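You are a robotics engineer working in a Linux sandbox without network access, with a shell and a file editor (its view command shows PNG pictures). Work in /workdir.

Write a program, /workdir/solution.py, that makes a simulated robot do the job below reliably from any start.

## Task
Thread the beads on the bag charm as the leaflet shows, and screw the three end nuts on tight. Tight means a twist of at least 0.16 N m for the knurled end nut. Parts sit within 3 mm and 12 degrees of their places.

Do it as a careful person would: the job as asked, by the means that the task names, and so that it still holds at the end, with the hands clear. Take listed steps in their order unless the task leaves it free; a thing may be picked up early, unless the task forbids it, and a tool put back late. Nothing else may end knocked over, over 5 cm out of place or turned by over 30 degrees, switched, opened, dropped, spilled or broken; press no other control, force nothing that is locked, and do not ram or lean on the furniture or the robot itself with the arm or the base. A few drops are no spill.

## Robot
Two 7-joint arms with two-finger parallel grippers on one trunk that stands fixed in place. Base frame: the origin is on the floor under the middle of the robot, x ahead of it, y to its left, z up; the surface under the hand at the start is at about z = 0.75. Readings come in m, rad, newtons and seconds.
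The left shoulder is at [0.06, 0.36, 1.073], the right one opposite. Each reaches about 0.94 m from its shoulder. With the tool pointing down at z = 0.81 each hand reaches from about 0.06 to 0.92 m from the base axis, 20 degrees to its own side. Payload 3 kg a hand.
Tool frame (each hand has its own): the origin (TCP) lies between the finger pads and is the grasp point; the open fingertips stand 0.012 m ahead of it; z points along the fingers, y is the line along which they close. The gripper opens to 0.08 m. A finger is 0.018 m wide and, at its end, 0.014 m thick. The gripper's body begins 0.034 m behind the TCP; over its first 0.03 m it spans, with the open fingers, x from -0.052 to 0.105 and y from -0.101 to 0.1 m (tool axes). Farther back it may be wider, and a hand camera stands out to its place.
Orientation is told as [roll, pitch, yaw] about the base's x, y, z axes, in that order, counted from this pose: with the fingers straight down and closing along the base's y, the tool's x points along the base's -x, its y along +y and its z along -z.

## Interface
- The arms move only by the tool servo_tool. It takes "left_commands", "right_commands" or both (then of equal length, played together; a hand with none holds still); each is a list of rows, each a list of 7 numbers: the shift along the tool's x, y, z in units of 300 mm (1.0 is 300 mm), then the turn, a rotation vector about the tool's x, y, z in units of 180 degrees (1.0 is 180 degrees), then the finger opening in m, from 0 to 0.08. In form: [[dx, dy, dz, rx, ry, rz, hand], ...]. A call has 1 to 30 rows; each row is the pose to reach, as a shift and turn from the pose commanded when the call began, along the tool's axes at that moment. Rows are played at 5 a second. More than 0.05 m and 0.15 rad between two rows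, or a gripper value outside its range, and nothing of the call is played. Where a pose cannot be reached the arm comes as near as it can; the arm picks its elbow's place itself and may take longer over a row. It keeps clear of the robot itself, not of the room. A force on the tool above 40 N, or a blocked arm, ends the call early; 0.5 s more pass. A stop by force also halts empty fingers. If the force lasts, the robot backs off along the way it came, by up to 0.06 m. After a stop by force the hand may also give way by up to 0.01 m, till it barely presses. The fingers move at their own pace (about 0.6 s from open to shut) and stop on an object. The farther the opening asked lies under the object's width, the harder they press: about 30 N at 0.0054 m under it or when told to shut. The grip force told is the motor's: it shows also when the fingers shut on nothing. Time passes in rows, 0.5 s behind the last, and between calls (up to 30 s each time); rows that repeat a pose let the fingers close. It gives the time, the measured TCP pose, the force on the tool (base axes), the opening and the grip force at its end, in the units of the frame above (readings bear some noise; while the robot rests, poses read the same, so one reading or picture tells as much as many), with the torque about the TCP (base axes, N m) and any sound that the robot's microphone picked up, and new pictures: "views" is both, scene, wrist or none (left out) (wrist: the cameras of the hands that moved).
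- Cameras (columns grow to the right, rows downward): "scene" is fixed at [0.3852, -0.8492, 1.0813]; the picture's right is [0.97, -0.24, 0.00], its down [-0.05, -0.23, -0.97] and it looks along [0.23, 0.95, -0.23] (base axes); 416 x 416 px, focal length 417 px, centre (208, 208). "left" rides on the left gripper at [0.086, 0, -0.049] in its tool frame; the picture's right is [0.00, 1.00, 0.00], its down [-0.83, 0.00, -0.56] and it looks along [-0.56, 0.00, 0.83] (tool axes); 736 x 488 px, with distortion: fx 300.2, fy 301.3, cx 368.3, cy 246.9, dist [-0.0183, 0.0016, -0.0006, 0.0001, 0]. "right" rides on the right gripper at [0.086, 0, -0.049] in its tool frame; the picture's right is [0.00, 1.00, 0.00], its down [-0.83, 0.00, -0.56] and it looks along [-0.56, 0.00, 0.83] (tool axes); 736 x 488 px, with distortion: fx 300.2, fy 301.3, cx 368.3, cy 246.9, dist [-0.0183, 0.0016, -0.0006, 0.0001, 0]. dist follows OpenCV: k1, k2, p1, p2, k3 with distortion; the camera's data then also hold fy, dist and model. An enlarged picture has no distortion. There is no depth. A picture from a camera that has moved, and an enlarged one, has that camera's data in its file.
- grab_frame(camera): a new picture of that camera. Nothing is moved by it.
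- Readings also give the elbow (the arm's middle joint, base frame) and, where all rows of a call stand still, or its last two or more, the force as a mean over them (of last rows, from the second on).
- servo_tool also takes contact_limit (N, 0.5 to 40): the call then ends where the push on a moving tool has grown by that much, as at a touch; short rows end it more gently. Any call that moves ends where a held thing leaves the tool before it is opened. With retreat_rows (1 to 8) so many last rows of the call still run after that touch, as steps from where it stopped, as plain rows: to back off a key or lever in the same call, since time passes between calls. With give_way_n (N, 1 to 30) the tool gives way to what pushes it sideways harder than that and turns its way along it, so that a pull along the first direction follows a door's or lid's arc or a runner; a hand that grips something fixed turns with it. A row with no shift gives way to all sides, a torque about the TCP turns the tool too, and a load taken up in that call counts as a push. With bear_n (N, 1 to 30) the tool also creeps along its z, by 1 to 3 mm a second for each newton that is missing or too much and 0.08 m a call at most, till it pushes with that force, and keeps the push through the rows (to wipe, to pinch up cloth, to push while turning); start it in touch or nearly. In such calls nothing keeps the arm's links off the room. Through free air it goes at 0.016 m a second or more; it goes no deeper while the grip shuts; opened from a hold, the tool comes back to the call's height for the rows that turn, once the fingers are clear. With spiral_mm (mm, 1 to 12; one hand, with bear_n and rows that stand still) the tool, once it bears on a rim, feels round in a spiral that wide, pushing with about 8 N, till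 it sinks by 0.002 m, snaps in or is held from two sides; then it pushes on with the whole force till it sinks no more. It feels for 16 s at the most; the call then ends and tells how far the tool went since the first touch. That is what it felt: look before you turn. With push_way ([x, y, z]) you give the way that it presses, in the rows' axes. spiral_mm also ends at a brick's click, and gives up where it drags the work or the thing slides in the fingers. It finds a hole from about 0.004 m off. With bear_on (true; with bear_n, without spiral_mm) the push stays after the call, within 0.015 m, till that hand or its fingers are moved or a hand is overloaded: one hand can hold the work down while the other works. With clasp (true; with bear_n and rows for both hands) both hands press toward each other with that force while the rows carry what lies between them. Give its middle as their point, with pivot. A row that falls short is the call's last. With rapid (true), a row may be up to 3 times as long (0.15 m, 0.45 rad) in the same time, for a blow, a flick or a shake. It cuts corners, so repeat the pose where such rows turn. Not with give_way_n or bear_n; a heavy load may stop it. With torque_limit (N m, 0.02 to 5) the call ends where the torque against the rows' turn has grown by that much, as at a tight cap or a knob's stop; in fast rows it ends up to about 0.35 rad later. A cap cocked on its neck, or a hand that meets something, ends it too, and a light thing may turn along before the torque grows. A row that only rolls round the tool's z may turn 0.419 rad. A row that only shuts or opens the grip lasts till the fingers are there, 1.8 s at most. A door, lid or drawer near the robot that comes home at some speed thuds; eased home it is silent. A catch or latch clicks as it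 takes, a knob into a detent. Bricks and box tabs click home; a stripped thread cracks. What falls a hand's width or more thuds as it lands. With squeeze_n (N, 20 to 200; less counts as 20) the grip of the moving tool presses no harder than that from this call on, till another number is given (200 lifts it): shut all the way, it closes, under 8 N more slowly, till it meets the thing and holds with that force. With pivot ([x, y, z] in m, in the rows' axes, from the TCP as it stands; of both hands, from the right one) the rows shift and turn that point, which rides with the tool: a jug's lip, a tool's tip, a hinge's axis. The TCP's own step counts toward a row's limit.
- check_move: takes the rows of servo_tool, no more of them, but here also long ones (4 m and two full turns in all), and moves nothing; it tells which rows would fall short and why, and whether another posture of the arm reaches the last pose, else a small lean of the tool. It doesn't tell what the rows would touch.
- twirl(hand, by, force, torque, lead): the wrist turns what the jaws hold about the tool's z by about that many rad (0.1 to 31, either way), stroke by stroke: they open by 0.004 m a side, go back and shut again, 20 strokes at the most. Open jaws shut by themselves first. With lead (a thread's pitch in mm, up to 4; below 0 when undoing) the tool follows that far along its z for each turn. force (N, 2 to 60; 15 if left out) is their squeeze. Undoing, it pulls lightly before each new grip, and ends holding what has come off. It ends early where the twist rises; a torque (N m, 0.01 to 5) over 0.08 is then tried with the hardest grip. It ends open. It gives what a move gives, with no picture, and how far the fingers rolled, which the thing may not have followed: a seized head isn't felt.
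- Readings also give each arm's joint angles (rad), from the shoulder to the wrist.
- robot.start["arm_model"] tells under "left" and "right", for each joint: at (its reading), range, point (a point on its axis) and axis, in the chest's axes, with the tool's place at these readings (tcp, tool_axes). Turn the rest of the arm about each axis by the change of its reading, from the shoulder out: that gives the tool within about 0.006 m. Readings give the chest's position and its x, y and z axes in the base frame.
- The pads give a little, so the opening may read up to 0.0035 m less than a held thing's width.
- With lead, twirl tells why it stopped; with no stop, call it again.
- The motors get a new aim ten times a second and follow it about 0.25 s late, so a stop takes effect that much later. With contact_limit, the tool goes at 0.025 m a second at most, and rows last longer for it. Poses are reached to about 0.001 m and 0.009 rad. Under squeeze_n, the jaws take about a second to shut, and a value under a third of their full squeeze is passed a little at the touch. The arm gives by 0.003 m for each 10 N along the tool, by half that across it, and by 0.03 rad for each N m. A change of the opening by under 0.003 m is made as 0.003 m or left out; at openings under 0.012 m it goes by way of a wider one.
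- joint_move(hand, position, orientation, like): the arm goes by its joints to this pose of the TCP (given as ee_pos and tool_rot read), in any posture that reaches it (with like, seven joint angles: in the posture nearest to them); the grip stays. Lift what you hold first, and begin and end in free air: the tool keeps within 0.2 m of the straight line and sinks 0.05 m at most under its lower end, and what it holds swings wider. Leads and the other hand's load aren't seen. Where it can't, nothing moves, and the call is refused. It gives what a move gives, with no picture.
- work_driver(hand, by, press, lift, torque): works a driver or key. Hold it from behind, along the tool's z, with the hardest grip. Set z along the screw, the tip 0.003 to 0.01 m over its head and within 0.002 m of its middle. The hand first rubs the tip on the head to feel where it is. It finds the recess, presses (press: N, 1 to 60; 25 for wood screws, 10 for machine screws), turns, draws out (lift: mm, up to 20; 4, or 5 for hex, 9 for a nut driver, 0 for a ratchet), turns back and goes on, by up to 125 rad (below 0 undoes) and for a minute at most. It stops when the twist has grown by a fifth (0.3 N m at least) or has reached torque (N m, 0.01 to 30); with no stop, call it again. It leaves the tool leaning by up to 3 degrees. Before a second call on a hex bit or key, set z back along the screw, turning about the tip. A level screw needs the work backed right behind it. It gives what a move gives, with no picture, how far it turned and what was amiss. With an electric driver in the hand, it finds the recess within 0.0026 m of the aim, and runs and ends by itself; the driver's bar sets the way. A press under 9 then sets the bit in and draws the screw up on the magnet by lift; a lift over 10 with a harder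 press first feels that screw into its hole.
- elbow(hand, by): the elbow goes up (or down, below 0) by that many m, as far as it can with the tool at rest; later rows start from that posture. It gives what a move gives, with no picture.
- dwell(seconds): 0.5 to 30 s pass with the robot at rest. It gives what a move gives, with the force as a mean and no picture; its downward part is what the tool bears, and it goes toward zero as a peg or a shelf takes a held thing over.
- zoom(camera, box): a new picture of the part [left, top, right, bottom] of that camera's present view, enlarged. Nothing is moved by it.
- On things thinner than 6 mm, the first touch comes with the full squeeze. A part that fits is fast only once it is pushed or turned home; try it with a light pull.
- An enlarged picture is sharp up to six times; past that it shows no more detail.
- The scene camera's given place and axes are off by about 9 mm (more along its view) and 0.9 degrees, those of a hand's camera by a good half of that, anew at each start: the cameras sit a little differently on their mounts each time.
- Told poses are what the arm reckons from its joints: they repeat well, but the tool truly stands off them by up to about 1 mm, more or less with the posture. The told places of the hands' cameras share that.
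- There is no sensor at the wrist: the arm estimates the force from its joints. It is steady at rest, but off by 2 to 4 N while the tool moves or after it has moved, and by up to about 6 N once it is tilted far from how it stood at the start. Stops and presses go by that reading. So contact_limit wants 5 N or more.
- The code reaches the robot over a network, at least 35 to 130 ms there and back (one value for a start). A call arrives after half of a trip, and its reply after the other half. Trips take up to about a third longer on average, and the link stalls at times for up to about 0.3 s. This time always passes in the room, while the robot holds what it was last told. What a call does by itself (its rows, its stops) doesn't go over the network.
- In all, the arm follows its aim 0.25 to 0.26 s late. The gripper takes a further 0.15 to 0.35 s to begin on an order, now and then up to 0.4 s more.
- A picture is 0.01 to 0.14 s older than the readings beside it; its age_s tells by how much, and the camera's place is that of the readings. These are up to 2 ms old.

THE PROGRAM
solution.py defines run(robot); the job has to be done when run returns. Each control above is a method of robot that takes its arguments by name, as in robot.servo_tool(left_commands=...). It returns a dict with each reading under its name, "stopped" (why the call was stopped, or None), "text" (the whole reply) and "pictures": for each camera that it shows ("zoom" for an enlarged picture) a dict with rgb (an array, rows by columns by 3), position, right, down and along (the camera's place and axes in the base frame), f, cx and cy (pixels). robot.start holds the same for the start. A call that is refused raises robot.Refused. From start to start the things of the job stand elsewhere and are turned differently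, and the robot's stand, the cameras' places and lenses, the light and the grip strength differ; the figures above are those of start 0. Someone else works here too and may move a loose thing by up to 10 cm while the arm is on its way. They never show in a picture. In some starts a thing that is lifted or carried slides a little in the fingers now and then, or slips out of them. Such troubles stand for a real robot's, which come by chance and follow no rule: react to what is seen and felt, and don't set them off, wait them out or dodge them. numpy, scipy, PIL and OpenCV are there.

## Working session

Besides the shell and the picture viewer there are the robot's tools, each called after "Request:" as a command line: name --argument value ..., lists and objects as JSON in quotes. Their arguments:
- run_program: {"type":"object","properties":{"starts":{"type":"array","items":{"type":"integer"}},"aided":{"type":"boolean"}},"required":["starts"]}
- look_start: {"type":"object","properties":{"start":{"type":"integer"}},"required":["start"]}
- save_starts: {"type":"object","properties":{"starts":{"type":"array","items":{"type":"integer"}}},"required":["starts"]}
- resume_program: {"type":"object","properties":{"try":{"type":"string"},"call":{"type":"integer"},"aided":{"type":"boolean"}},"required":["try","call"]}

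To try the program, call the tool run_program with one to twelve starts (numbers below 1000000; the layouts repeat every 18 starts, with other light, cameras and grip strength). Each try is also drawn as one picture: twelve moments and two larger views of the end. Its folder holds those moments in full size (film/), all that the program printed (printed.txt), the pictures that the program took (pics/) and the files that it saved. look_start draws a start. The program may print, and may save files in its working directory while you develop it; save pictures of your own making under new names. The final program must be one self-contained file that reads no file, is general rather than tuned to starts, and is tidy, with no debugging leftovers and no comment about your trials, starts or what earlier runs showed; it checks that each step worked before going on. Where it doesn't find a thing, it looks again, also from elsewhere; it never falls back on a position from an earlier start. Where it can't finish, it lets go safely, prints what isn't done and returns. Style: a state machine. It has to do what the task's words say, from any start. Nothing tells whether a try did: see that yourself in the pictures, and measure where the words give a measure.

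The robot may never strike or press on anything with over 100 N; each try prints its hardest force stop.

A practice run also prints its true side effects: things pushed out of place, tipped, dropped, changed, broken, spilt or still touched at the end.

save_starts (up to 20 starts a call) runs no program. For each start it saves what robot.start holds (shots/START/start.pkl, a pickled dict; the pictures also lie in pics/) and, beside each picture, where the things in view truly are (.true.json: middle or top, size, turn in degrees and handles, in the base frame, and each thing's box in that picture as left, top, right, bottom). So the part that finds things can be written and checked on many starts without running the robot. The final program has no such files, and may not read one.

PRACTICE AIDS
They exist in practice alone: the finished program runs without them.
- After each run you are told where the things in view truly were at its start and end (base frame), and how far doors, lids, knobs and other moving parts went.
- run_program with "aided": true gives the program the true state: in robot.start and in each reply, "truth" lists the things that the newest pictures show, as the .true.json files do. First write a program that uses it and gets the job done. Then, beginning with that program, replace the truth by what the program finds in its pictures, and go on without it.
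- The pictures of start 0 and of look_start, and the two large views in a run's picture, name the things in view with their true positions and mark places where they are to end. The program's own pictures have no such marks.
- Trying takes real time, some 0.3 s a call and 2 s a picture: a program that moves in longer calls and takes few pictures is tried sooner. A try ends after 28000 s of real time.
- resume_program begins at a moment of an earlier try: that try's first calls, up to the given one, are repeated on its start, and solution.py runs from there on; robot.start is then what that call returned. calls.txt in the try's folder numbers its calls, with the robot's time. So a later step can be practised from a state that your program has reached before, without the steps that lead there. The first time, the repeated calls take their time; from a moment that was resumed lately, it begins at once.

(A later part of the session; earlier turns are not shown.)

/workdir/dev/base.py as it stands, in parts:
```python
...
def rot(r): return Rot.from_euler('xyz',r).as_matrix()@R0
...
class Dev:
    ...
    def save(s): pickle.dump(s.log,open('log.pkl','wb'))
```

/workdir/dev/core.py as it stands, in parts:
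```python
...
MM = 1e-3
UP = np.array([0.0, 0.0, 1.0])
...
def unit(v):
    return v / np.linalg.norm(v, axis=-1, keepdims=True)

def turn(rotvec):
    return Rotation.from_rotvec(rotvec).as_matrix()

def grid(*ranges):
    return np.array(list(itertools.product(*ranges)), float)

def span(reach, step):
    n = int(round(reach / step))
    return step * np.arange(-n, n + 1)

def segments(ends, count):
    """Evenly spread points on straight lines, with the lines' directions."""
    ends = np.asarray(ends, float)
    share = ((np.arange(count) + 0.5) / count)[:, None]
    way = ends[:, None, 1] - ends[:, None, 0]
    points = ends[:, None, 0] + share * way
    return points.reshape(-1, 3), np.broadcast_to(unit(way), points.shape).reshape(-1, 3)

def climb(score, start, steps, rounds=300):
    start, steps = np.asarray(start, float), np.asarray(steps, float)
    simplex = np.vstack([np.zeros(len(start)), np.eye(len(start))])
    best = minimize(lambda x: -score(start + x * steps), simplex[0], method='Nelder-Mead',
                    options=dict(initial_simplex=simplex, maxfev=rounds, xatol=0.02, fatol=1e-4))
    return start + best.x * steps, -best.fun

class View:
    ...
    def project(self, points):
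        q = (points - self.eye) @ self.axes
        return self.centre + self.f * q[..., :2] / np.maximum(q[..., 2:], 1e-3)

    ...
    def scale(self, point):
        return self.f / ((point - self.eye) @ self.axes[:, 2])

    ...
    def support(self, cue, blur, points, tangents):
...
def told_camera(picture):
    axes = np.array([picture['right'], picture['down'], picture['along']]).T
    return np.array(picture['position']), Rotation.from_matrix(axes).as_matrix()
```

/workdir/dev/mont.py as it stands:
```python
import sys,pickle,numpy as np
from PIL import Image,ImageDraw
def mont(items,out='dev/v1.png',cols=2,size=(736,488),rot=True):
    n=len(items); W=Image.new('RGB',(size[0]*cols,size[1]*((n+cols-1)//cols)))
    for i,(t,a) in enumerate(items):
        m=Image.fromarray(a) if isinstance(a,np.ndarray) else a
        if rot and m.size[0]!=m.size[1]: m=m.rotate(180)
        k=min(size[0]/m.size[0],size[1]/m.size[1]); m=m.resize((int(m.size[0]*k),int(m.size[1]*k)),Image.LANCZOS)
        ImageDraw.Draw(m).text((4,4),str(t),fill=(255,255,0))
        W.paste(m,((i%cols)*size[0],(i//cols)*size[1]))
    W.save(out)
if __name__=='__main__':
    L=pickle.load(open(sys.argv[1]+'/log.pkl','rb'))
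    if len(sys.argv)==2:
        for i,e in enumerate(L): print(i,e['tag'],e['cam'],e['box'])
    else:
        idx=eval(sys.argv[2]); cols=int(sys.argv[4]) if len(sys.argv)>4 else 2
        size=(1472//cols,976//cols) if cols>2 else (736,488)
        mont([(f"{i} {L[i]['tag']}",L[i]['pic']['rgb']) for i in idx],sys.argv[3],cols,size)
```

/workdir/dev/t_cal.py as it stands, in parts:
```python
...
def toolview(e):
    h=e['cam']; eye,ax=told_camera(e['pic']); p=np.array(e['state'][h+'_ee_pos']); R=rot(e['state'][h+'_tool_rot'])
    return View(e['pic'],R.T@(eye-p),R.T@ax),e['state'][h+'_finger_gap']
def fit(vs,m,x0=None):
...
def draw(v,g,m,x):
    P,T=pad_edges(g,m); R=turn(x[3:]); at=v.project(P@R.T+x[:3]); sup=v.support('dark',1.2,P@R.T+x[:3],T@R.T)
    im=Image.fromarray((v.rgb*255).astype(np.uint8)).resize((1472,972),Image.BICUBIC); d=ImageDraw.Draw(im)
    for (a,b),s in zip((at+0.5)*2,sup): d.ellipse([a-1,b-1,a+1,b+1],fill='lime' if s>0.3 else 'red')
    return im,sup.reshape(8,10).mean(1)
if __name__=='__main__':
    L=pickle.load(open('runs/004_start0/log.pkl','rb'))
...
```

View /workdir/dev/v1.png

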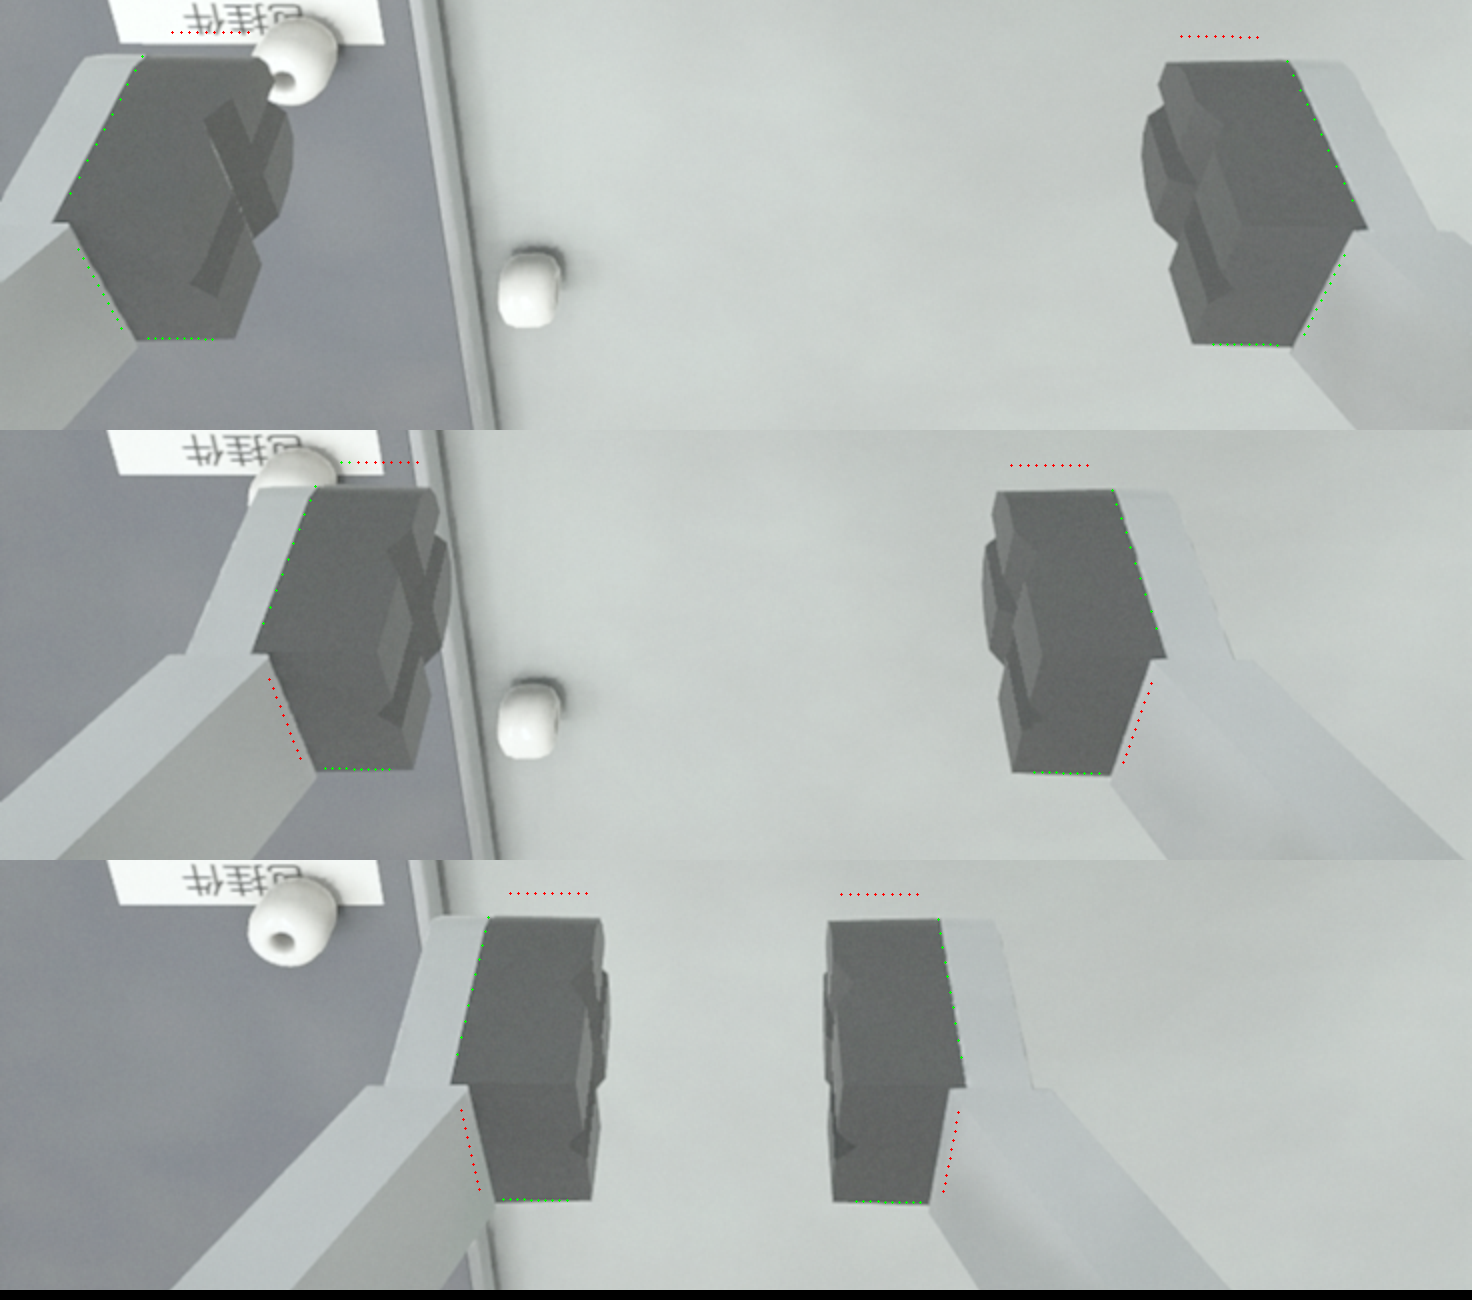

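```bash
cd /workdir; cat > dev/t_cal2.py <<'E'
import sys; sys.path.insert(0,'dev')
import t_cal
from t_cal import *
def pad_edges(gap,m):
    a,yo,yo2,zt,zb,yt=m
    ends=[]
    for s in (1,-1):
        g=gap/2
        line=[[(a,s*(g+0.001),zt),(a,s*(g+0.008),zt)],
              [(a,s*(g+yt),0.009),(a,s*(g+yo),-0.0045)],
              [(0.006,s*(g+yo2),zb),(-0.008,s*(g+yo2),zb)],
              [(-a,s*(g+0.007),zb),(-a,s*(g+0.001),zb)]]
        ends+=line if s>0 else [l[::-1] for l in line]
    return segments(ends,10)
t_cal.pad_edges=pad_edges
M=np.array([0.0086,0.0095,0.0085,0.0106,-0.0053,0.0095])
L=pickle.load(open('runs/004_start0/log.pkl','rb'))
vs=[toolview(L[i]) for i in (1,3,5)]
x,s=fit(vs,M); print(np.round(x*1000,2),s)
def sc(y):
    m=M.copy(); m[[0,1,2,3,5]]=y[6:]; R=turn(y[3:6])
    E=[pad_edges(g,m) for v,g in vs]
    return np.mean([v.support('dark',1.5,P@R.T+y[:3],T@R.T).mean() for (v,g),(P,T) in zip(vs,E)])-0.0005*np.sum((y[3:6]/0.008)**2)
y=np.r_[x,M[[0,1,2,3,5]]]
for k in range(5):
    y,s=climb(sc,y,np.r_[[0.3*MM]*3,[0.003]*3,[0.2*MM]*5],1500); print(np.round(y*1000,2),s)
M[[0,1,2,3,5]]=y[6:]; x=y[:6]
W=Image.new('RGB',(1472,1300))
for k,(v,g) in enumerate(vs):
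    im,sup=draw(v,g,M,x); print(np.round(sup,2)); W.paste(im.crop((0,280,1472,710)),(0,430*k))
W.save('dev/v1.png')
X=[]
for s in (0,6,7,10,14,17):
    L=pickle.load(open(f'runs/010_start{s}/log.pkl','rb'))
    for i in (0,1):
        t=time.time(); x,sc_=fit([toolview(L[i])],M); X.append(x); print(s,i,np.round(x*1000,2),round(sc_,2),np.round(draw(*toolview(L[i]),M,x)[1],1),round(time.time()-t,1))
print(np.mean(X,0)*1000,np.std(X,0)*1000)
E
python3 dev/t_cal2.py
```

```text
[-5.24 -2.71  6.95 -4.14 10.35  1.74] 0.7637364151302227
[-4.9  -2.71  7.   -3.56  6.02 -3.06  8.81  9.44  8.4   9.59  9.49] 0.8273351378155023
[-4.57 -2.74  6.75 -5.05  3.17 -5.13  8.66  9.35  8.22  9.68  9.38] 0.8311194297018741
[-4.6  -2.74  6.76 -4.94  1.   -4.47  8.56  9.41  8.22  9.77  9.45] 0.8318600689153592
[-4.62 -2.73  6.74 -4.46  2.6  -4.03  8.56  9.42  8.21  9.82  9.46] 0.83219322575432
[-4.63 -2.73  6.74 -4.47  3.2  -4.11  8.55  9.42  8.21  9.82  9.46] 0.8322544932848597
[0.91 0.91 0.89 0.92 0.8  0.91 0.85 0.8 ]
[0.93 0.91 0.92 0.91 0.74 0.91 0.87 0.8 ]
[0.92 0.91 0.91 0.93 0.92 0.91 0.87 0.91]
0 0 [-4.36 -2.75  7.27 -6.84  2.99 -3.25] 0.87 [0.9 0.9 0.9 0.9 0.8 0.9 0.9 0.8] 0.2
0 1 [ 3.98 -3.84 -3.87  6.28 -4.93 -6.87] 0.65 [0.8 0.9 0.9 0.8 0.9 0.  0.  0.9] 0.1
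6 0 [-4.45 -0.51 -1.41 -3.41 -7.82 -7.15] 0.85 [0.9 0.9 0.9 0.9 0.8 0.9 0.9 0.7] 0.1
6 1 [  1.08   8.17  -5.    13.62 -14.67  10.17] 0.48 [0.5 0.  0.  0.1 0.7 0.9 0.8 0.9] 0.1
7 0 [ 6.6  -0.19 -0.75  1.36 -3.55  1.52] 0.75 [0.9 0.4 0.6 0.9 0.9 0.6 0.8 0.7] 0.1
7 1 [ 0.67  3.59  0.06  3.35 -7.11  2.02] 0.77 [0.9 0.4 0.5 0.8 0.9 0.9 0.9 0.9] 0.1
10 0 [ -4.14   2.62  -3.43   2.88 -11.89  -3.85] 0.76 [0.9 0.4 0.5 0.9 0.9 0.9 0.8 0.8] 0.1
10 1 [ 2.72  1.16  1.79 -0.69 -1.82  5.82] 0.79 [0.9 0.7 0.9 0.7 0.9 0.9 0.8 0.4] 0.1
14 0 [ 9.12 -0.92 -1.    2.42 -4.61  1.77] 0.68 [0.9 0.4 0.5 0.9 0.9 0.4 0.4 0.9] 0.1
14 1 [-3.32 -6.44  7.95 -8.72 -0.21 11.6 ] 0.87 [1.  0.9 0.9 0.8 0.9 0.7 0.9 0.9] 0.1
17 0 [-7.48 -2.44  6.23 -3.92 -1.84  2.87] 0.87 [0.9 0.9 0.9 0.9 0.8 0.9 0.9 0.7] 0.1
17 1 [ 7.27  2.82 -7.63 -3.96 -3.54 -0.17] 0.43 [0.7 0.  0.  0.5 0.6 0.4 0.5 0.8] 0.1
[ 0.63995623  0.10544288  0.01762955  0.19700172 -4.91646318  1.20754221] [5.18454719 3.72638985 4.75630653 5.89940204 4.69605157 5.74288475]
```

View /workdir/dev/v1.png

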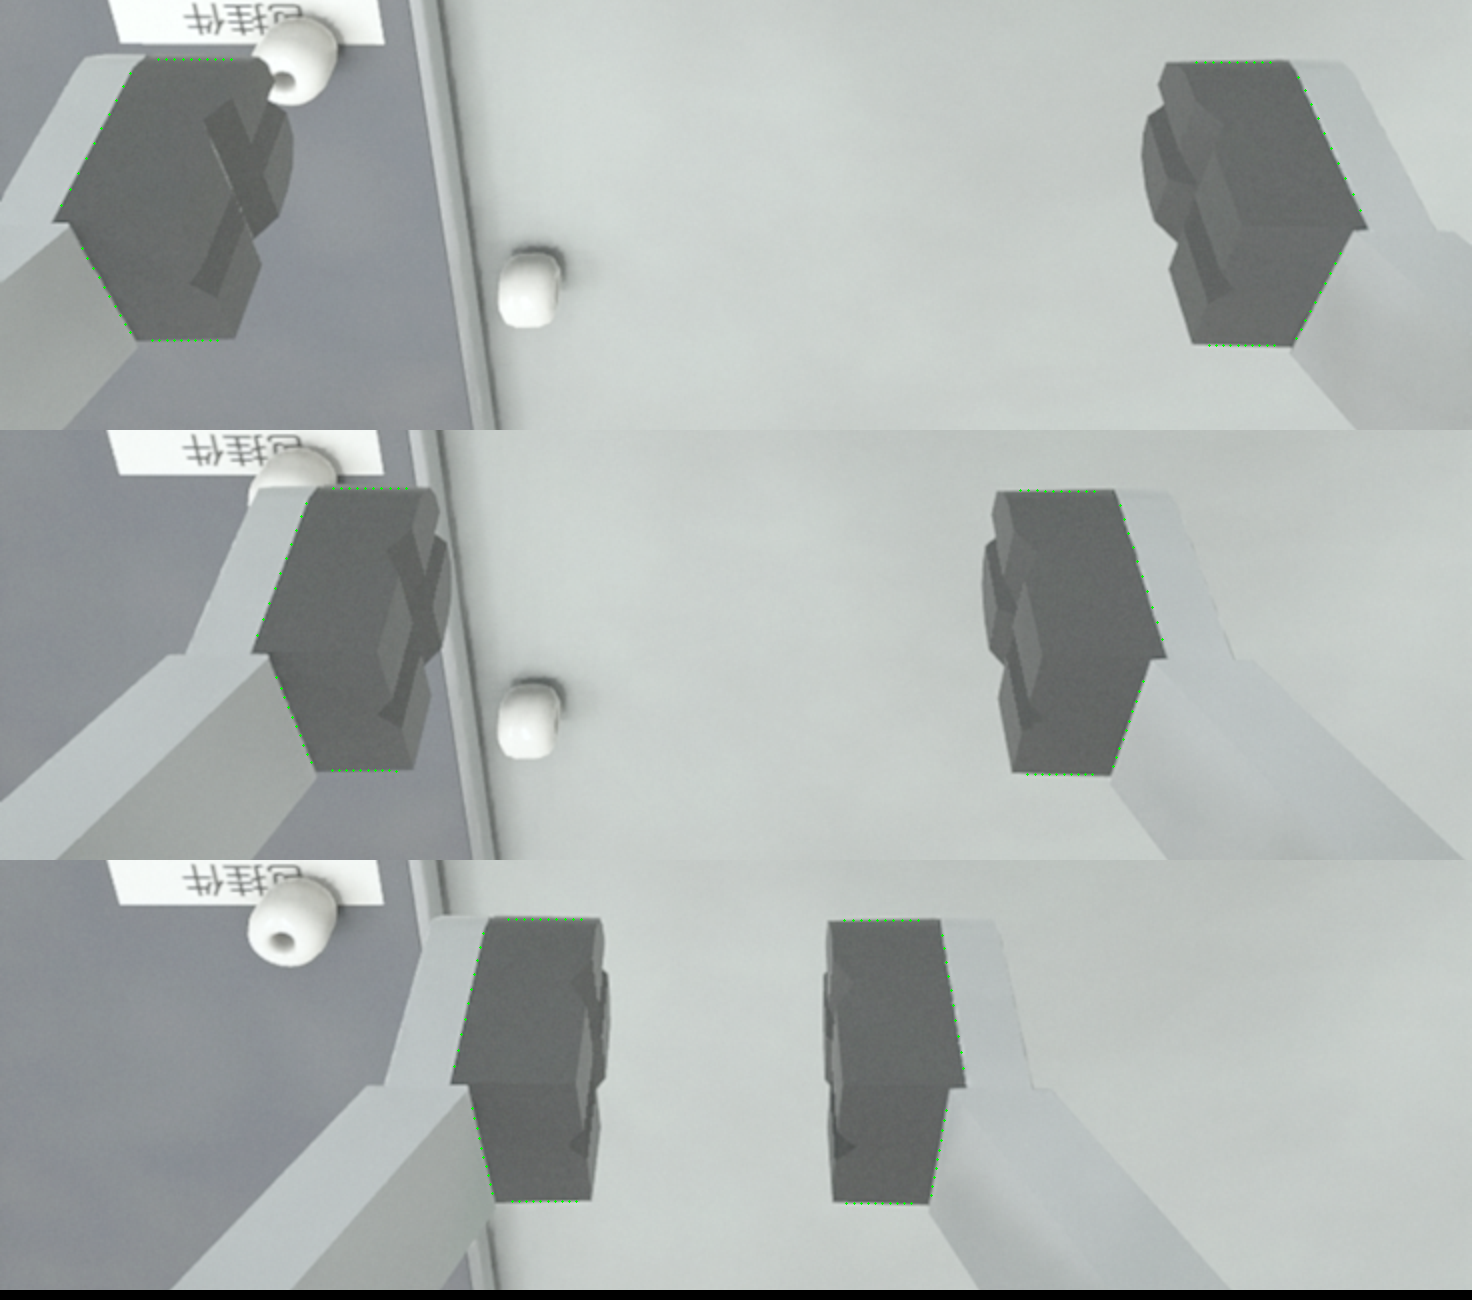

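```bash
cd /workdir; cat >> dev/core.py <<'E'

def pad_edges(gap):
    """Edges of the two black finger pads in the tool frame."""
    right = np.array([[(8.55, 1, 9.8), (8.55, 8, 9.8)], [(8.55, 9.45, 9), (8.55, 9.45, -4.5)],
                      [(6, 8.2, -5.3), (-8, 8.2, -5.3)], [(-8.55, 7, -5.3), (-8.55, 1, -5.3)]]) * MM + [0, gap / 2, 0]
    return segments(np.concatenate([right, right[:, ::-1] * [1, -1, 1]]), 10)

def fit_pads(views, gaps):
    edges = [pad_edges(gap) for gap in gaps]
    shifts = grid(*[span(16 * MM, 1.6 * MM)] * 3)
    coarse = sum(view.support('dark', 5, p + shifts[:, None], t).mean(1) for view, (p, t) in zip(views, edges))
    def score(x, blur):
        r = turn(x[3:])
        fit = np.mean([view.support('dark', blur, p @ r.T + x[:3], t @ r.T) for view, (p, t) in zip(views, edges)])
        return fit - 0.001 * np.sum((x[3:] / 0.006) ** 2)
    x = np.r_[shifts[coarse.argmax()], 0, 0, 0]
    for blur, step in ((3, 1), (1.2, 0.3), (1.2, 0.1)):
        x, fit = climb(lambda x: score(x, blur), x, step * np.repeat([MM, 0.01], 3), 400)
    return x[:3], turn(x[3:]), fit

def across(axis):
    first = unit(np.cross(axis, [1.0, 0, 0] if abs(axis[0]) < 0.8 else [0, 1.0, 0]))
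    return first, np.cross(axis, first)

def circle(axis, count):
    angle = 2 * np.pi * np.arange(count)[:, None] / count
    first, second = across(axis)
    return np.cos(angle) * first + np.sin(angle) * second

class Shape:
    """A turned part: rings (radius, height) of its outline and marks (radius, height, lowest sight) on its ends, in mm."""
    def __init__(self, rings, marks):
        self.rings, self.marks = np.array(rings) * MM, [(r * MM, h * MM, low) for r, h, low in marks]
        self.radius, self.half = self.rings.max(axis=0)

    def edges(self, axis, sight):
        normals = circle(sight, 72)
        along = normals @ axis
        outward = normals - along[:, None] * axis
        size = np.linalg.norm(outward, axis=1) + 1e-9
        ring = self.rings[(np.outer(size, self.rings[:, 0]) + np.outer(along, self.rings[:, 1])).argmax(axis=1)]
        rim = ring[:, :1] * outward / size[:, None] + ring[:, 1:] * axis
        rim = np.vstack([rim, rim[0]])
        steps = np.diff(rim, axis=0)
        length = np.r_[0, np.cumsum(np.linalg.norm(steps - np.outer(steps @ sight, sight), axis=1))]
        points = np.stack([np.interp(np.linspace(0, length[-1], 48, endpoint=False), length, c) for c in rim.T], axis=1)
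        found = [(points, unit(np.roll(points, -1, 0) - np.roll(points, 1, 0)), np.ones(48))]
        spokes = circle(axis, 16)
        for radius, height, lowest in self.marks:
            facing = -np.sign(height) * (sight @ axis)
            weight = np.clip((facing - lowest) / 0.25, 0, 1)
            if weight > 0:
                found.append((radius * spokes + height * axis, np.cross(axis, spokes), np.full(16, weight)))
        return [np.concatenate(column) for column in zip(*found)]

def bead(radius, height):
    side = [(radius, 0.2 * height), (0.87 * radius, 0.4 * height), (0.62 * radius, 0.5 * height)]
    ends = [(3.3, 0.5 * height, 0.15), (2.2, 0.5 * height - 1.1, 0.6)]
    return Shape(side + [(r, -h) for r, h in side], ends + [(r, -h, low) for r, h, low in ends])

SHAPES = {'gold': bead(7.4, 11), 'teal': bead(8.85, 12), 'white': bead(8.45, 14), 'red': bead(9.45, 15),
          'nut': Shape([(7.2, -7), (7.2, 3.5), (4, 6.3), (0.5, 7)], [(6.9, 4, 0.55), (2.6, -7, 0.15)])}

def part_support(views, shape, centres, axis, blur):
    """How well the pictures show the part at each of the centres."""
    total = 0
    middle = centres.mean(axis=0)
    for view in views:
        points, tangents, weights = shape.edges(axis, unit(middle - view.eye))
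        pixels = round(blur * view.scale(middle), 0) if blur else 0
        total = total + (view.support('edge', pixels, centres[:, None] + points, tangents) - 0.3) @ weights / 48
    return total / len(views) + 0.3
E
cat > dev/util.py <<'E'
import sys; sys.path.insert(0,'dev')
from core import *
import pickle,time
from base import rot
from PIL import Image,ImageDraw
from mont import mont
def toolview(e):
    h=e['cam']; eye,ax=told_camera(e['pic']); p=np.array(e['state'][h+'_ee_pos']); R=rot(e['state'][h+'_tool_rot'])
    return View(e['pic'],R.T@(eye-p),R.T@ax)
class Cal:
    def __init__(s,es):
        vs=[toolview(e) for e in es]
        t,R,s.fit=fit_pads(vs,[e['state'][e['cam']+'_finger_gap'] for e in es])
        v=vs[0]; eye=R.T@(v.eye-t); ax=R.T@v.axes
        s.t=v.axes.T@(eye-v.eye); s.R=v.axes.T@ax; s.eye=eye; s.ax=ax
    def view(s,e):
        eye,ax=told_camera(e['pic']); return View(e['pic'],eye+ax@s.t,ax@s.R)
def load(s):
    L=pickle.load(open(f'runs/010_start{s}/log.pkl','rb'))
    return L,{'left':Cal([L[0]]),'right':Cal([L[1]])}
def overlay(v,sets,k=1,crop=None):
    im=Image.fromarray((np.clip(v.rgb,0,1)**1.5*255).astype(np.uint8))
    if k!=1: im=im.resize((im.size[0]*k,im.size[1]*k),Image.BICUBIC)
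    d=ImageDraw.Draw(im)
    for P,sup in sets:
        for (a,b),s in zip((v.project(P)+0.5)*k,sup): d.ellipse([a-1.5,b-1.5,a+1.5,b+1.5],fill='lime' if s>0.3 else 'red')
    return im
def kind_of(t):
    if 'nut' in t['name']: return 'nut'
    if 'bead' in t['name'] and t.get('size'): return {0.015:'gold',0.017:'white',0.018:'teal',0.019:'red'}.get(t['size'][0])
E
cat > dev/t_part.py <<'E'
from util import *
it=[]
def run(vs,kind,guess,tag,tr):
    sh=SHAPES[kind]; t0=time.time()
    axes=[UP]+[np.array([np.cos(a),np.sin(a),0]) for a in np.arange(12)*np.pi/12]
    best=[]
    for a in axes:
        c=grid(guess[0]+span(9*MM,MM),guess[1]+span(9*MM,MM),np.array([0.75,0.762])+(sh.half if a[2] else sh.radius))
        s=part_support(vs,sh,c,a,0.5*MM); best.append((s.max(),c[s.argmax()],a))
    best.sort(key=lambda b:-b[0])
    res=[]
    for s,c,a in [[b for b in best if b[2][2]][0],[b for b in best if not b[2][2]][0]]:
        u,w=across(a)
        f=lambda x,b: part_support(vs,sh,x[None,:3],unit(a+x[3]*u+x[4]*w),b)[0]
        x=np.r_[c,0,0]
        x,s2=climb(lambda x:f(x,0.3*MM),x,[0.5*MM]*3+[0.08]*2,150)
        x,s2=climb(lambda x:f(x,0.15*MM),x,[0.2*MM]*3+[0.03]*2,150)
        res.append((s2,x[:3],unit(a+x[3]*u+x[4]*w),s))
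    print(tag,kind,'up %.2f(%.2f) ly %.2f(%.2f)'%(res[0][0],res[0][3],res[1][0],res[1][3]),end=' ')
    s,c,a,_=max(res,key=lambda r:r[0])
    print('err',np.round((c-tr['centre'])*1000,1),'z',round(c[2]*1000,1),'axis',np.round(a,2),tr['tilt'],round(time.time()-t0,1))
    for v in vs:
        P,T,W=sh.edges(a,unit(c-v.eye)); it.append((tag,overlay(v,[(P+c,v.support('edge',2,P+c,T))])))
for s in (0,6,7,10,14,17):
    L,C=load(s); print(s,C['left'].fit,C['right'].fit)
    idx=[i for i,e in enumerate(L) if e['tag']=='part']
    for i in idx[::2]:
        e=L[i]; h=e['cam']; vs=[C[h].view(L[i]),C[h].view(L[i+1])]
        g=np.array(e['state'][h+'_ee_pos'])-[0.025,0,0.065]
        tr=[t for t in (e['truth'] or e['state']['truth']) if kind_of(t) and np.linalg.norm(t['centre']-g)<0.01]
        if tr: run(vs,kind_of(tr[0]),g,f'{s}:{i}',tr[0])
L=pickle.load(open('runs/004_start0/log.pkl','rb')); C=Cal([L[1],L[3],L[5]])
for i,k in((26,'gold'),(28,'nut'),(30,'white'),(32,'white'),(34,'teal')):
    vs=[C.view(L[i]),C.view(L[i+1])]; v=vs[0]
    d=v.axes@np.r_[(np.array([368,243])-v.centre)/v.f,1]; g=v.eye+d*(0.766-v.eye[2])/d[2]
    tr=min([t for t in (L[i]['truth'] or L[i]['state']['truth']) if kind_of(t)],key=lambda t:np.linalg.norm(t['centre']-g))
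    run(vs,k,np.array(tr['centre']),f'4:{i}',tr)
mont(it[:24],'dev/v1.png',4,(368,243)); mont(it[24:],'dev/v2.png',4,(368,243))
E
cd /workdir; PYTHONPATH=dev python3 dev/t_part.py
```

```text
Traceback (most recent call last):
  File "/workdir/dev/t_part.py", line 1, in <module>
    from util import *
  File "/workdir/dev/util.py", line 2, in <module>
    from core import *
  File "/workdir/dev/core.py", line 2, in <module>
    import cv2
ModuleNotFoundError: No module named 'cv2'
```

View /workdir/dev/v2.png

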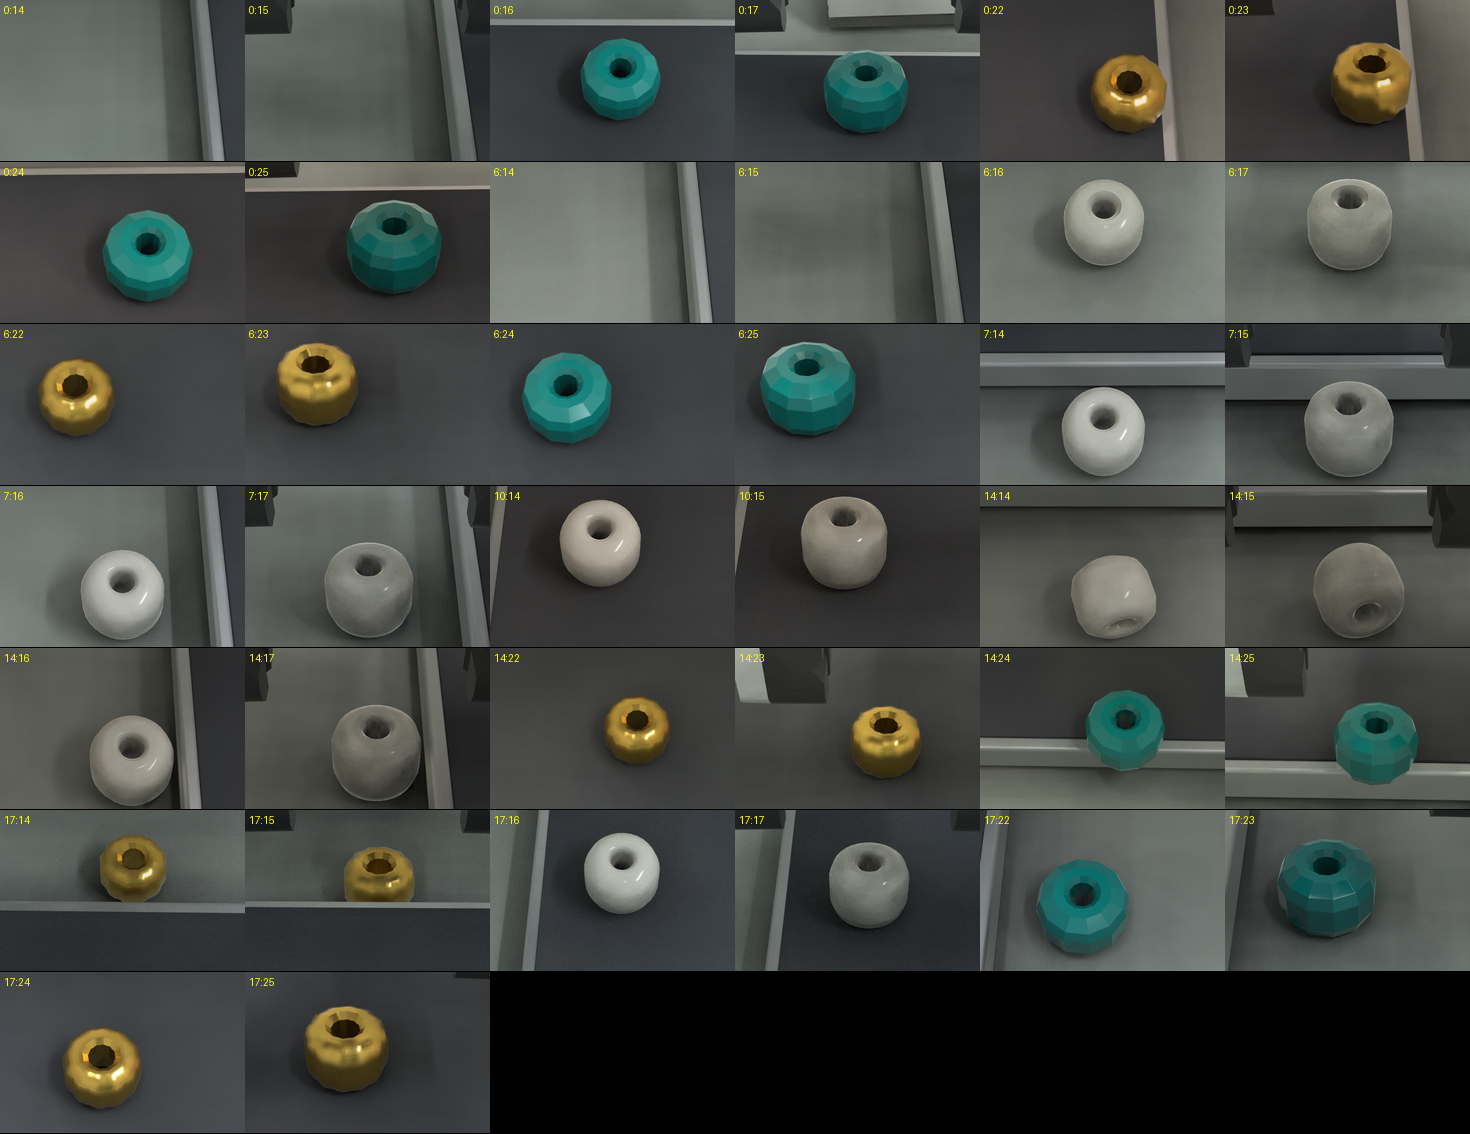

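```bash
cd /workdir; python3 dev/t_part.py
```

```text
0 0.8671339232830225 0.6429737662297503
0:16 teal up 0.94(0.45) ly 0.51(0.33) err [-0.1  0.2  0. ] z 768.0 axis [-0.02 -0.02  1.  ] 0 0.5
0:22 gold up 0.84(0.58) ly 0.63(0.45) err [-1.6 -1.   0.7] z 767.7 axis [-0.03 -0.01  1.  ] 0 0.5
0:24 teal up 0.90(0.46) ly 0.42(0.30) err [-0.9 -1.1 -0.5] z 767.5 axis [-0.    0.01  1.  ] 0 0.5
6 0.8408848471733812 0.472847962289164
6:16 white up 0.92(0.54) ly 0.54(0.40) err [-1.  -0.3 -0.4] z 756.6 axis [-0.   -0.03  1.  ] 180 0.5
6:22 gold up 0.85(0.59) ly 0.69(0.49) err [1.8 0.2 0.1] z 767.1 axis [-0.02 -0.01  1.  ] 0 0.5
6:24 teal up 0.81(0.47) ly 0.53(0.30) err [ 2.5  0.2 -1.2] z 766.8 axis [-0.03 -0.03  1.  ] 0 0.5
7 0.7508550768946032 0.7670699244061064
7:14 white up 1.04(0.54) ly 0.65(0.43) err [-0.7 -0.1  0.4] z 757.4 axis [-0.01 -0.01  1.  ] 0 0.5
7:16 white up 1.00(0.61) ly 0.64(0.47) err [-1.   0.   0.1] z 757.1 axis [-0.01 -0.02  1.  ] 0 0.5
10 0.7554401024132068 0.7932045321172957
10:14 white up 1.05(0.60) ly 0.73(0.46) err [-1.  -0.  -0.7] z 768.3 axis [-0.   -0.02  1.  ] 0 0.5
14 0.6831540750247305 0.873338803472324
14:14 white up 0.65(0.22) ly 0.87(0.45) err [-0.2 -1.1  0.8] z 758.8 axis [ 0.97  0.23 -0.02] 90 0.5
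14:16 white up 1.00(0.63) ly 0.65(0.46) err [-0.  -0.8  0.3] z 757.3 axis [-0. -0.  1.] 0 0.5
14:22 gold up 0.95(0.61) ly 0.75(0.56) err [-0.4  0.1  1.4] z 768.4 axis [-0.03  0.02  1.  ] 0 0.5
14:24 teal up 0.91(0.41) ly 0.46(0.26) err [ 0.9  0.1 -0.4] z 767.6 axis [-0.03  0.02  1.  ] 0 0.5
17 0.8674608787891974 0.421976143795085
17:14 gold up 0.67(0.42) ly 0.59(0.34) err [ 0.1 -0.2  0.9] z 755.9 axis [-0.03  0.    1.  ] 0 0.5
17:16 white up 1.05(0.59) ly 0.72(0.45) err [-0.  -0.  -0.1] z 768.9 axis [-0.01 -0.01  1.  ] 0 0.5
17:22 teal up 0.80(0.43) ly 0.50(0.32) err [-0.7  0.7  0.3] z 756.3 axis [-0.    0.01  1.  ] 0 0.5
17:24 gold up 0.91(0.58) ly 0.73(0.52) err [-0.7  0.6  0.7] z 767.7 axis [0.02 0.08 1.  ] 0 0.5
4:26 gold up 0.87(0.66) ly 0.76(0.60) err [-1.3  0.1  1.5] z 768.5 axis [-0.01  0.04  1.  ] 0 0.5
4:28 nut up 0.53(0.32) ly 0.42(0.24) err [-0.6 -0.2 -0. ] z 769.0 axis [ 0.06 -0.04  1.  ] 0 0.5
4:30 white up 0.99(0.55) ly 0.56(0.40) err [-0.9 -0.1 -0.8] z 768.2 axis [-0.   -0.02  1.  ] 0 0.5
4:32 white up 0.36(0.23) ly 0.79(0.47) err [-0.4  0.2 -0.3] z 757.7 axis [-0.05  1.    0.02] 90 0.5
4:34 teal up 0.90(0.43) ly 0.36(0.23) err [-0.8 -0.5 -0.9] z 767.1 axis [-0.02 -0.01  1.  ] 0 0.5
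```

View /workdir/dev/v2.png

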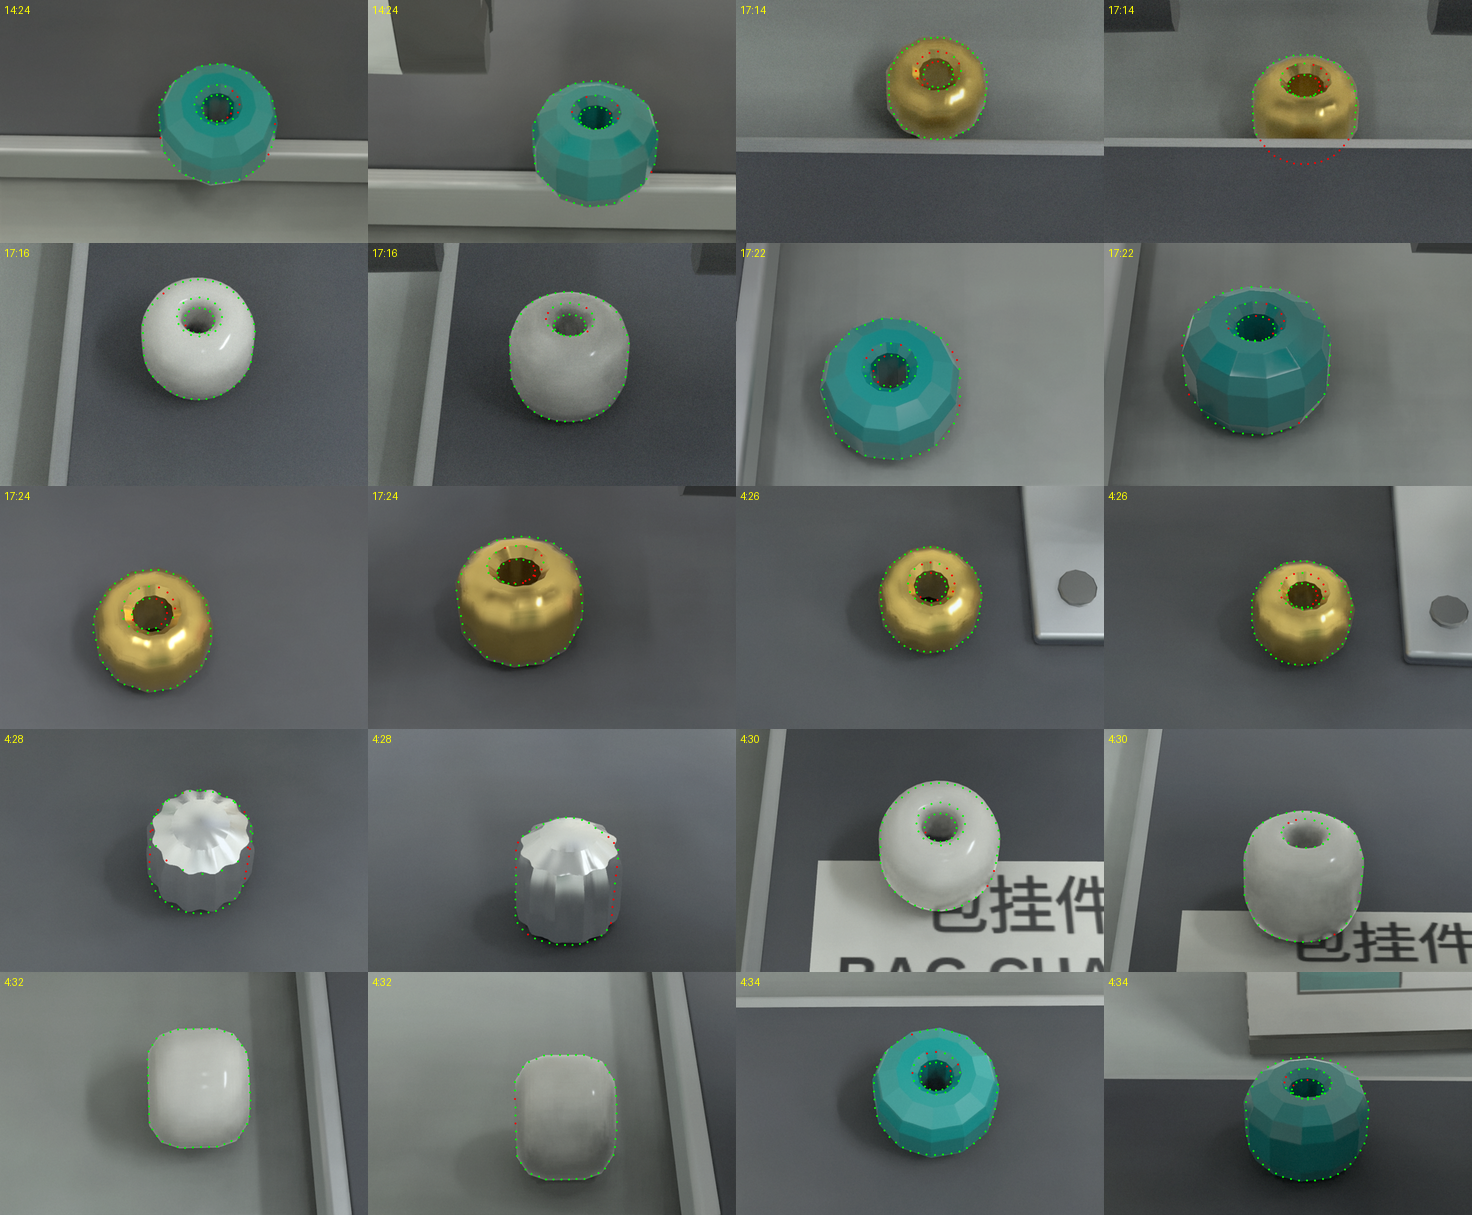

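```bash
cd /workdir; cat > dev/t_leaf.py <<'E'
from util import *
def undist(e):
    p=dict(e['pic'])
    if 'dist' in p:
        K=np.array([[p['f'],0,p['cx']-.5],[0,p['fy'],p['cy']-.5],[0,0,1]]); K2=K.copy(); K2[1,1]=p['f']
        p['rgb']=cv2.undistort(p['rgb'],K,np.array(p['dist']),None,K2)
    return dict(e,pic=p)
def placed(model,poses):
    P,T=model; c,s=np.cos(poses[:,2:]),np.sin(poses[:,2:])
    sp=lambda v: np.stack([c*v[:,0]-s*v[:,1],s*v[:,0]+c*v[:,1],np.broadcast_to(v[:,2],(len(poses),len(v)))],-1)
    return sp(P)+np.c_[poses[:,:2],np.zeros(len(poses))][:,None],sp(T)
def fit_flat(views,model,cue,poses,blurs):
    def score(poses,blur):
        P,T=placed(model,poses); return np.mean([v.support(cue,blur,P,T).mean(1) for v in views],0)
    sc=np.concatenate([score(c,blurs[0]) for c in np.array_split(poses,len(poses)//4000+1)])
    x=poses[sc.argmax()]
    for b in blurs: x,s=climb(lambda x:score(x[None],b)[0],x,np.array([MM,MM,0.005])*b,200)
    return x,s
def board_model(a=0.127,b=0.277):
    c=[(-a,-b,0.762),(-a,b,0.762),(a,b,0.762),(a,-b,0.762)]
    return segments([(c[i],c[(i+1)%4]) for i in range(4)],10)
def leaf_model(w=0.175,lean=0.45,h=0.28,z=0.753):
    top=(h*np.sin(lean),h*np.cos(lean)+z)
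    c=[(top[0],w,top[1]),(0,w,z),(0,-w,z),(top[0],-w,top[1])]
    return segments([(c[i],c[i+1]) for i in range(3)],24)
if __name__=='__main__':
  it=[]
  for s in (0,6,7,10,14,17):
    L,C=load(s); vs=[C[L[i]['cam']].view(undist(L[i])) for i in (2,3)]
    t=time.time()
    x,sc=fit_flat(vs,board_model(),'dark',grid(0.7+span(0.2,0.01),span(0.3,0.01),span(0.5,0.05)),(5,2.5,1))
    tr=[t_['centre'] for t_ in L[2]['truth'] if 'board' in t_['name']]
    print(s,np.round(x,4),round(sc,2),tr,round(time.time()-t,1))
    f=lambda y,b: np.mean([v.support('edge',b,*placed(leaf_model(*y[3:]),y[None,:3])).mean() for v in vs])
    best=max(((fit_flat(vs,leaf_model(w,l),'edge',grid(x[0]+0.2+span(0.06,0.006),x[1]+span(0.08,0.006),span(0.15,0.03)),(3,)),w,l) for w in(0.165,0.18,0.195) for l in (0.35,0.45,0.55)),key=lambda r:r[0][1])
    y=np.r_[best[0][0],best[1:]]
    for b in (3,1.5,0.7): y,sc=climb(lambda y:f(y,b),y,np.array([MM,MM,0.005,MM,0.01])*b,400)
    print('   leaf',np.round(y-np.r_[x[:2],0,0,0],4),round(sc,2))
    for v in vs:
        P,T=placed(board_model(),x[None]); P2,T2=placed(leaf_model(*y[3:]),y[None,:3])
        it.append((s,overlay(v,[(P[0],v.support('dark',1,P,T)[0]),(P2[0],v.support('edge',1,P2,T2)[0])])))
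  mont(it[:6],'dev/v1.png',2); mont(it[6:],'dev/v2.png',2)
E
python3 dev/t_leaf.py
```

```text
0 [ 0.6386 -0.049   0.0051] 0.47 [[0.65, -0.05, 0.779]] 0.4
   leaf [ 0.1725 -0.0536  0.0681  0.2102  0.5208] 0.88
6 [0.652  0.0024 0.0131] 0.56 [[0.65, 0.0, 0.779]] 0.4
   leaf [ 0.1698  0.0427 -0.0228  0.2094  0.5024] 0.85
7 [ 7.391e-01  1.517e-01 -1.000e-04] 0.46 [[0.75, 0.15, 0.779]] 0.4
   leaf [ 0.1835 -0.0308 -0.0237  0.1544  0.5154] 0.77
10 [ 0.7363  0.1019 -0.0052] 0.55 [[0.75, 0.1, 0.779]] 0.4
   leaf [ 0.1878 -0.0053  0.003   0.2084  0.4799] 0.75
14 [7.512e-01 6.000e-04 1.100e-03] 0.72 [[0.75, 0.0, 0.779]] 0.4
   leaf [ 0.1587 -0.0634  0.0059  0.1773  0.7413] 0.61
17 [ 0.6496  0.1016 -0.0019] 0.62 [[0.65, 0.1, 0.779]] 0.4
   leaf [ 0.1804 -0.0204  0.0007  0.2092  0.4732] 0.81
```

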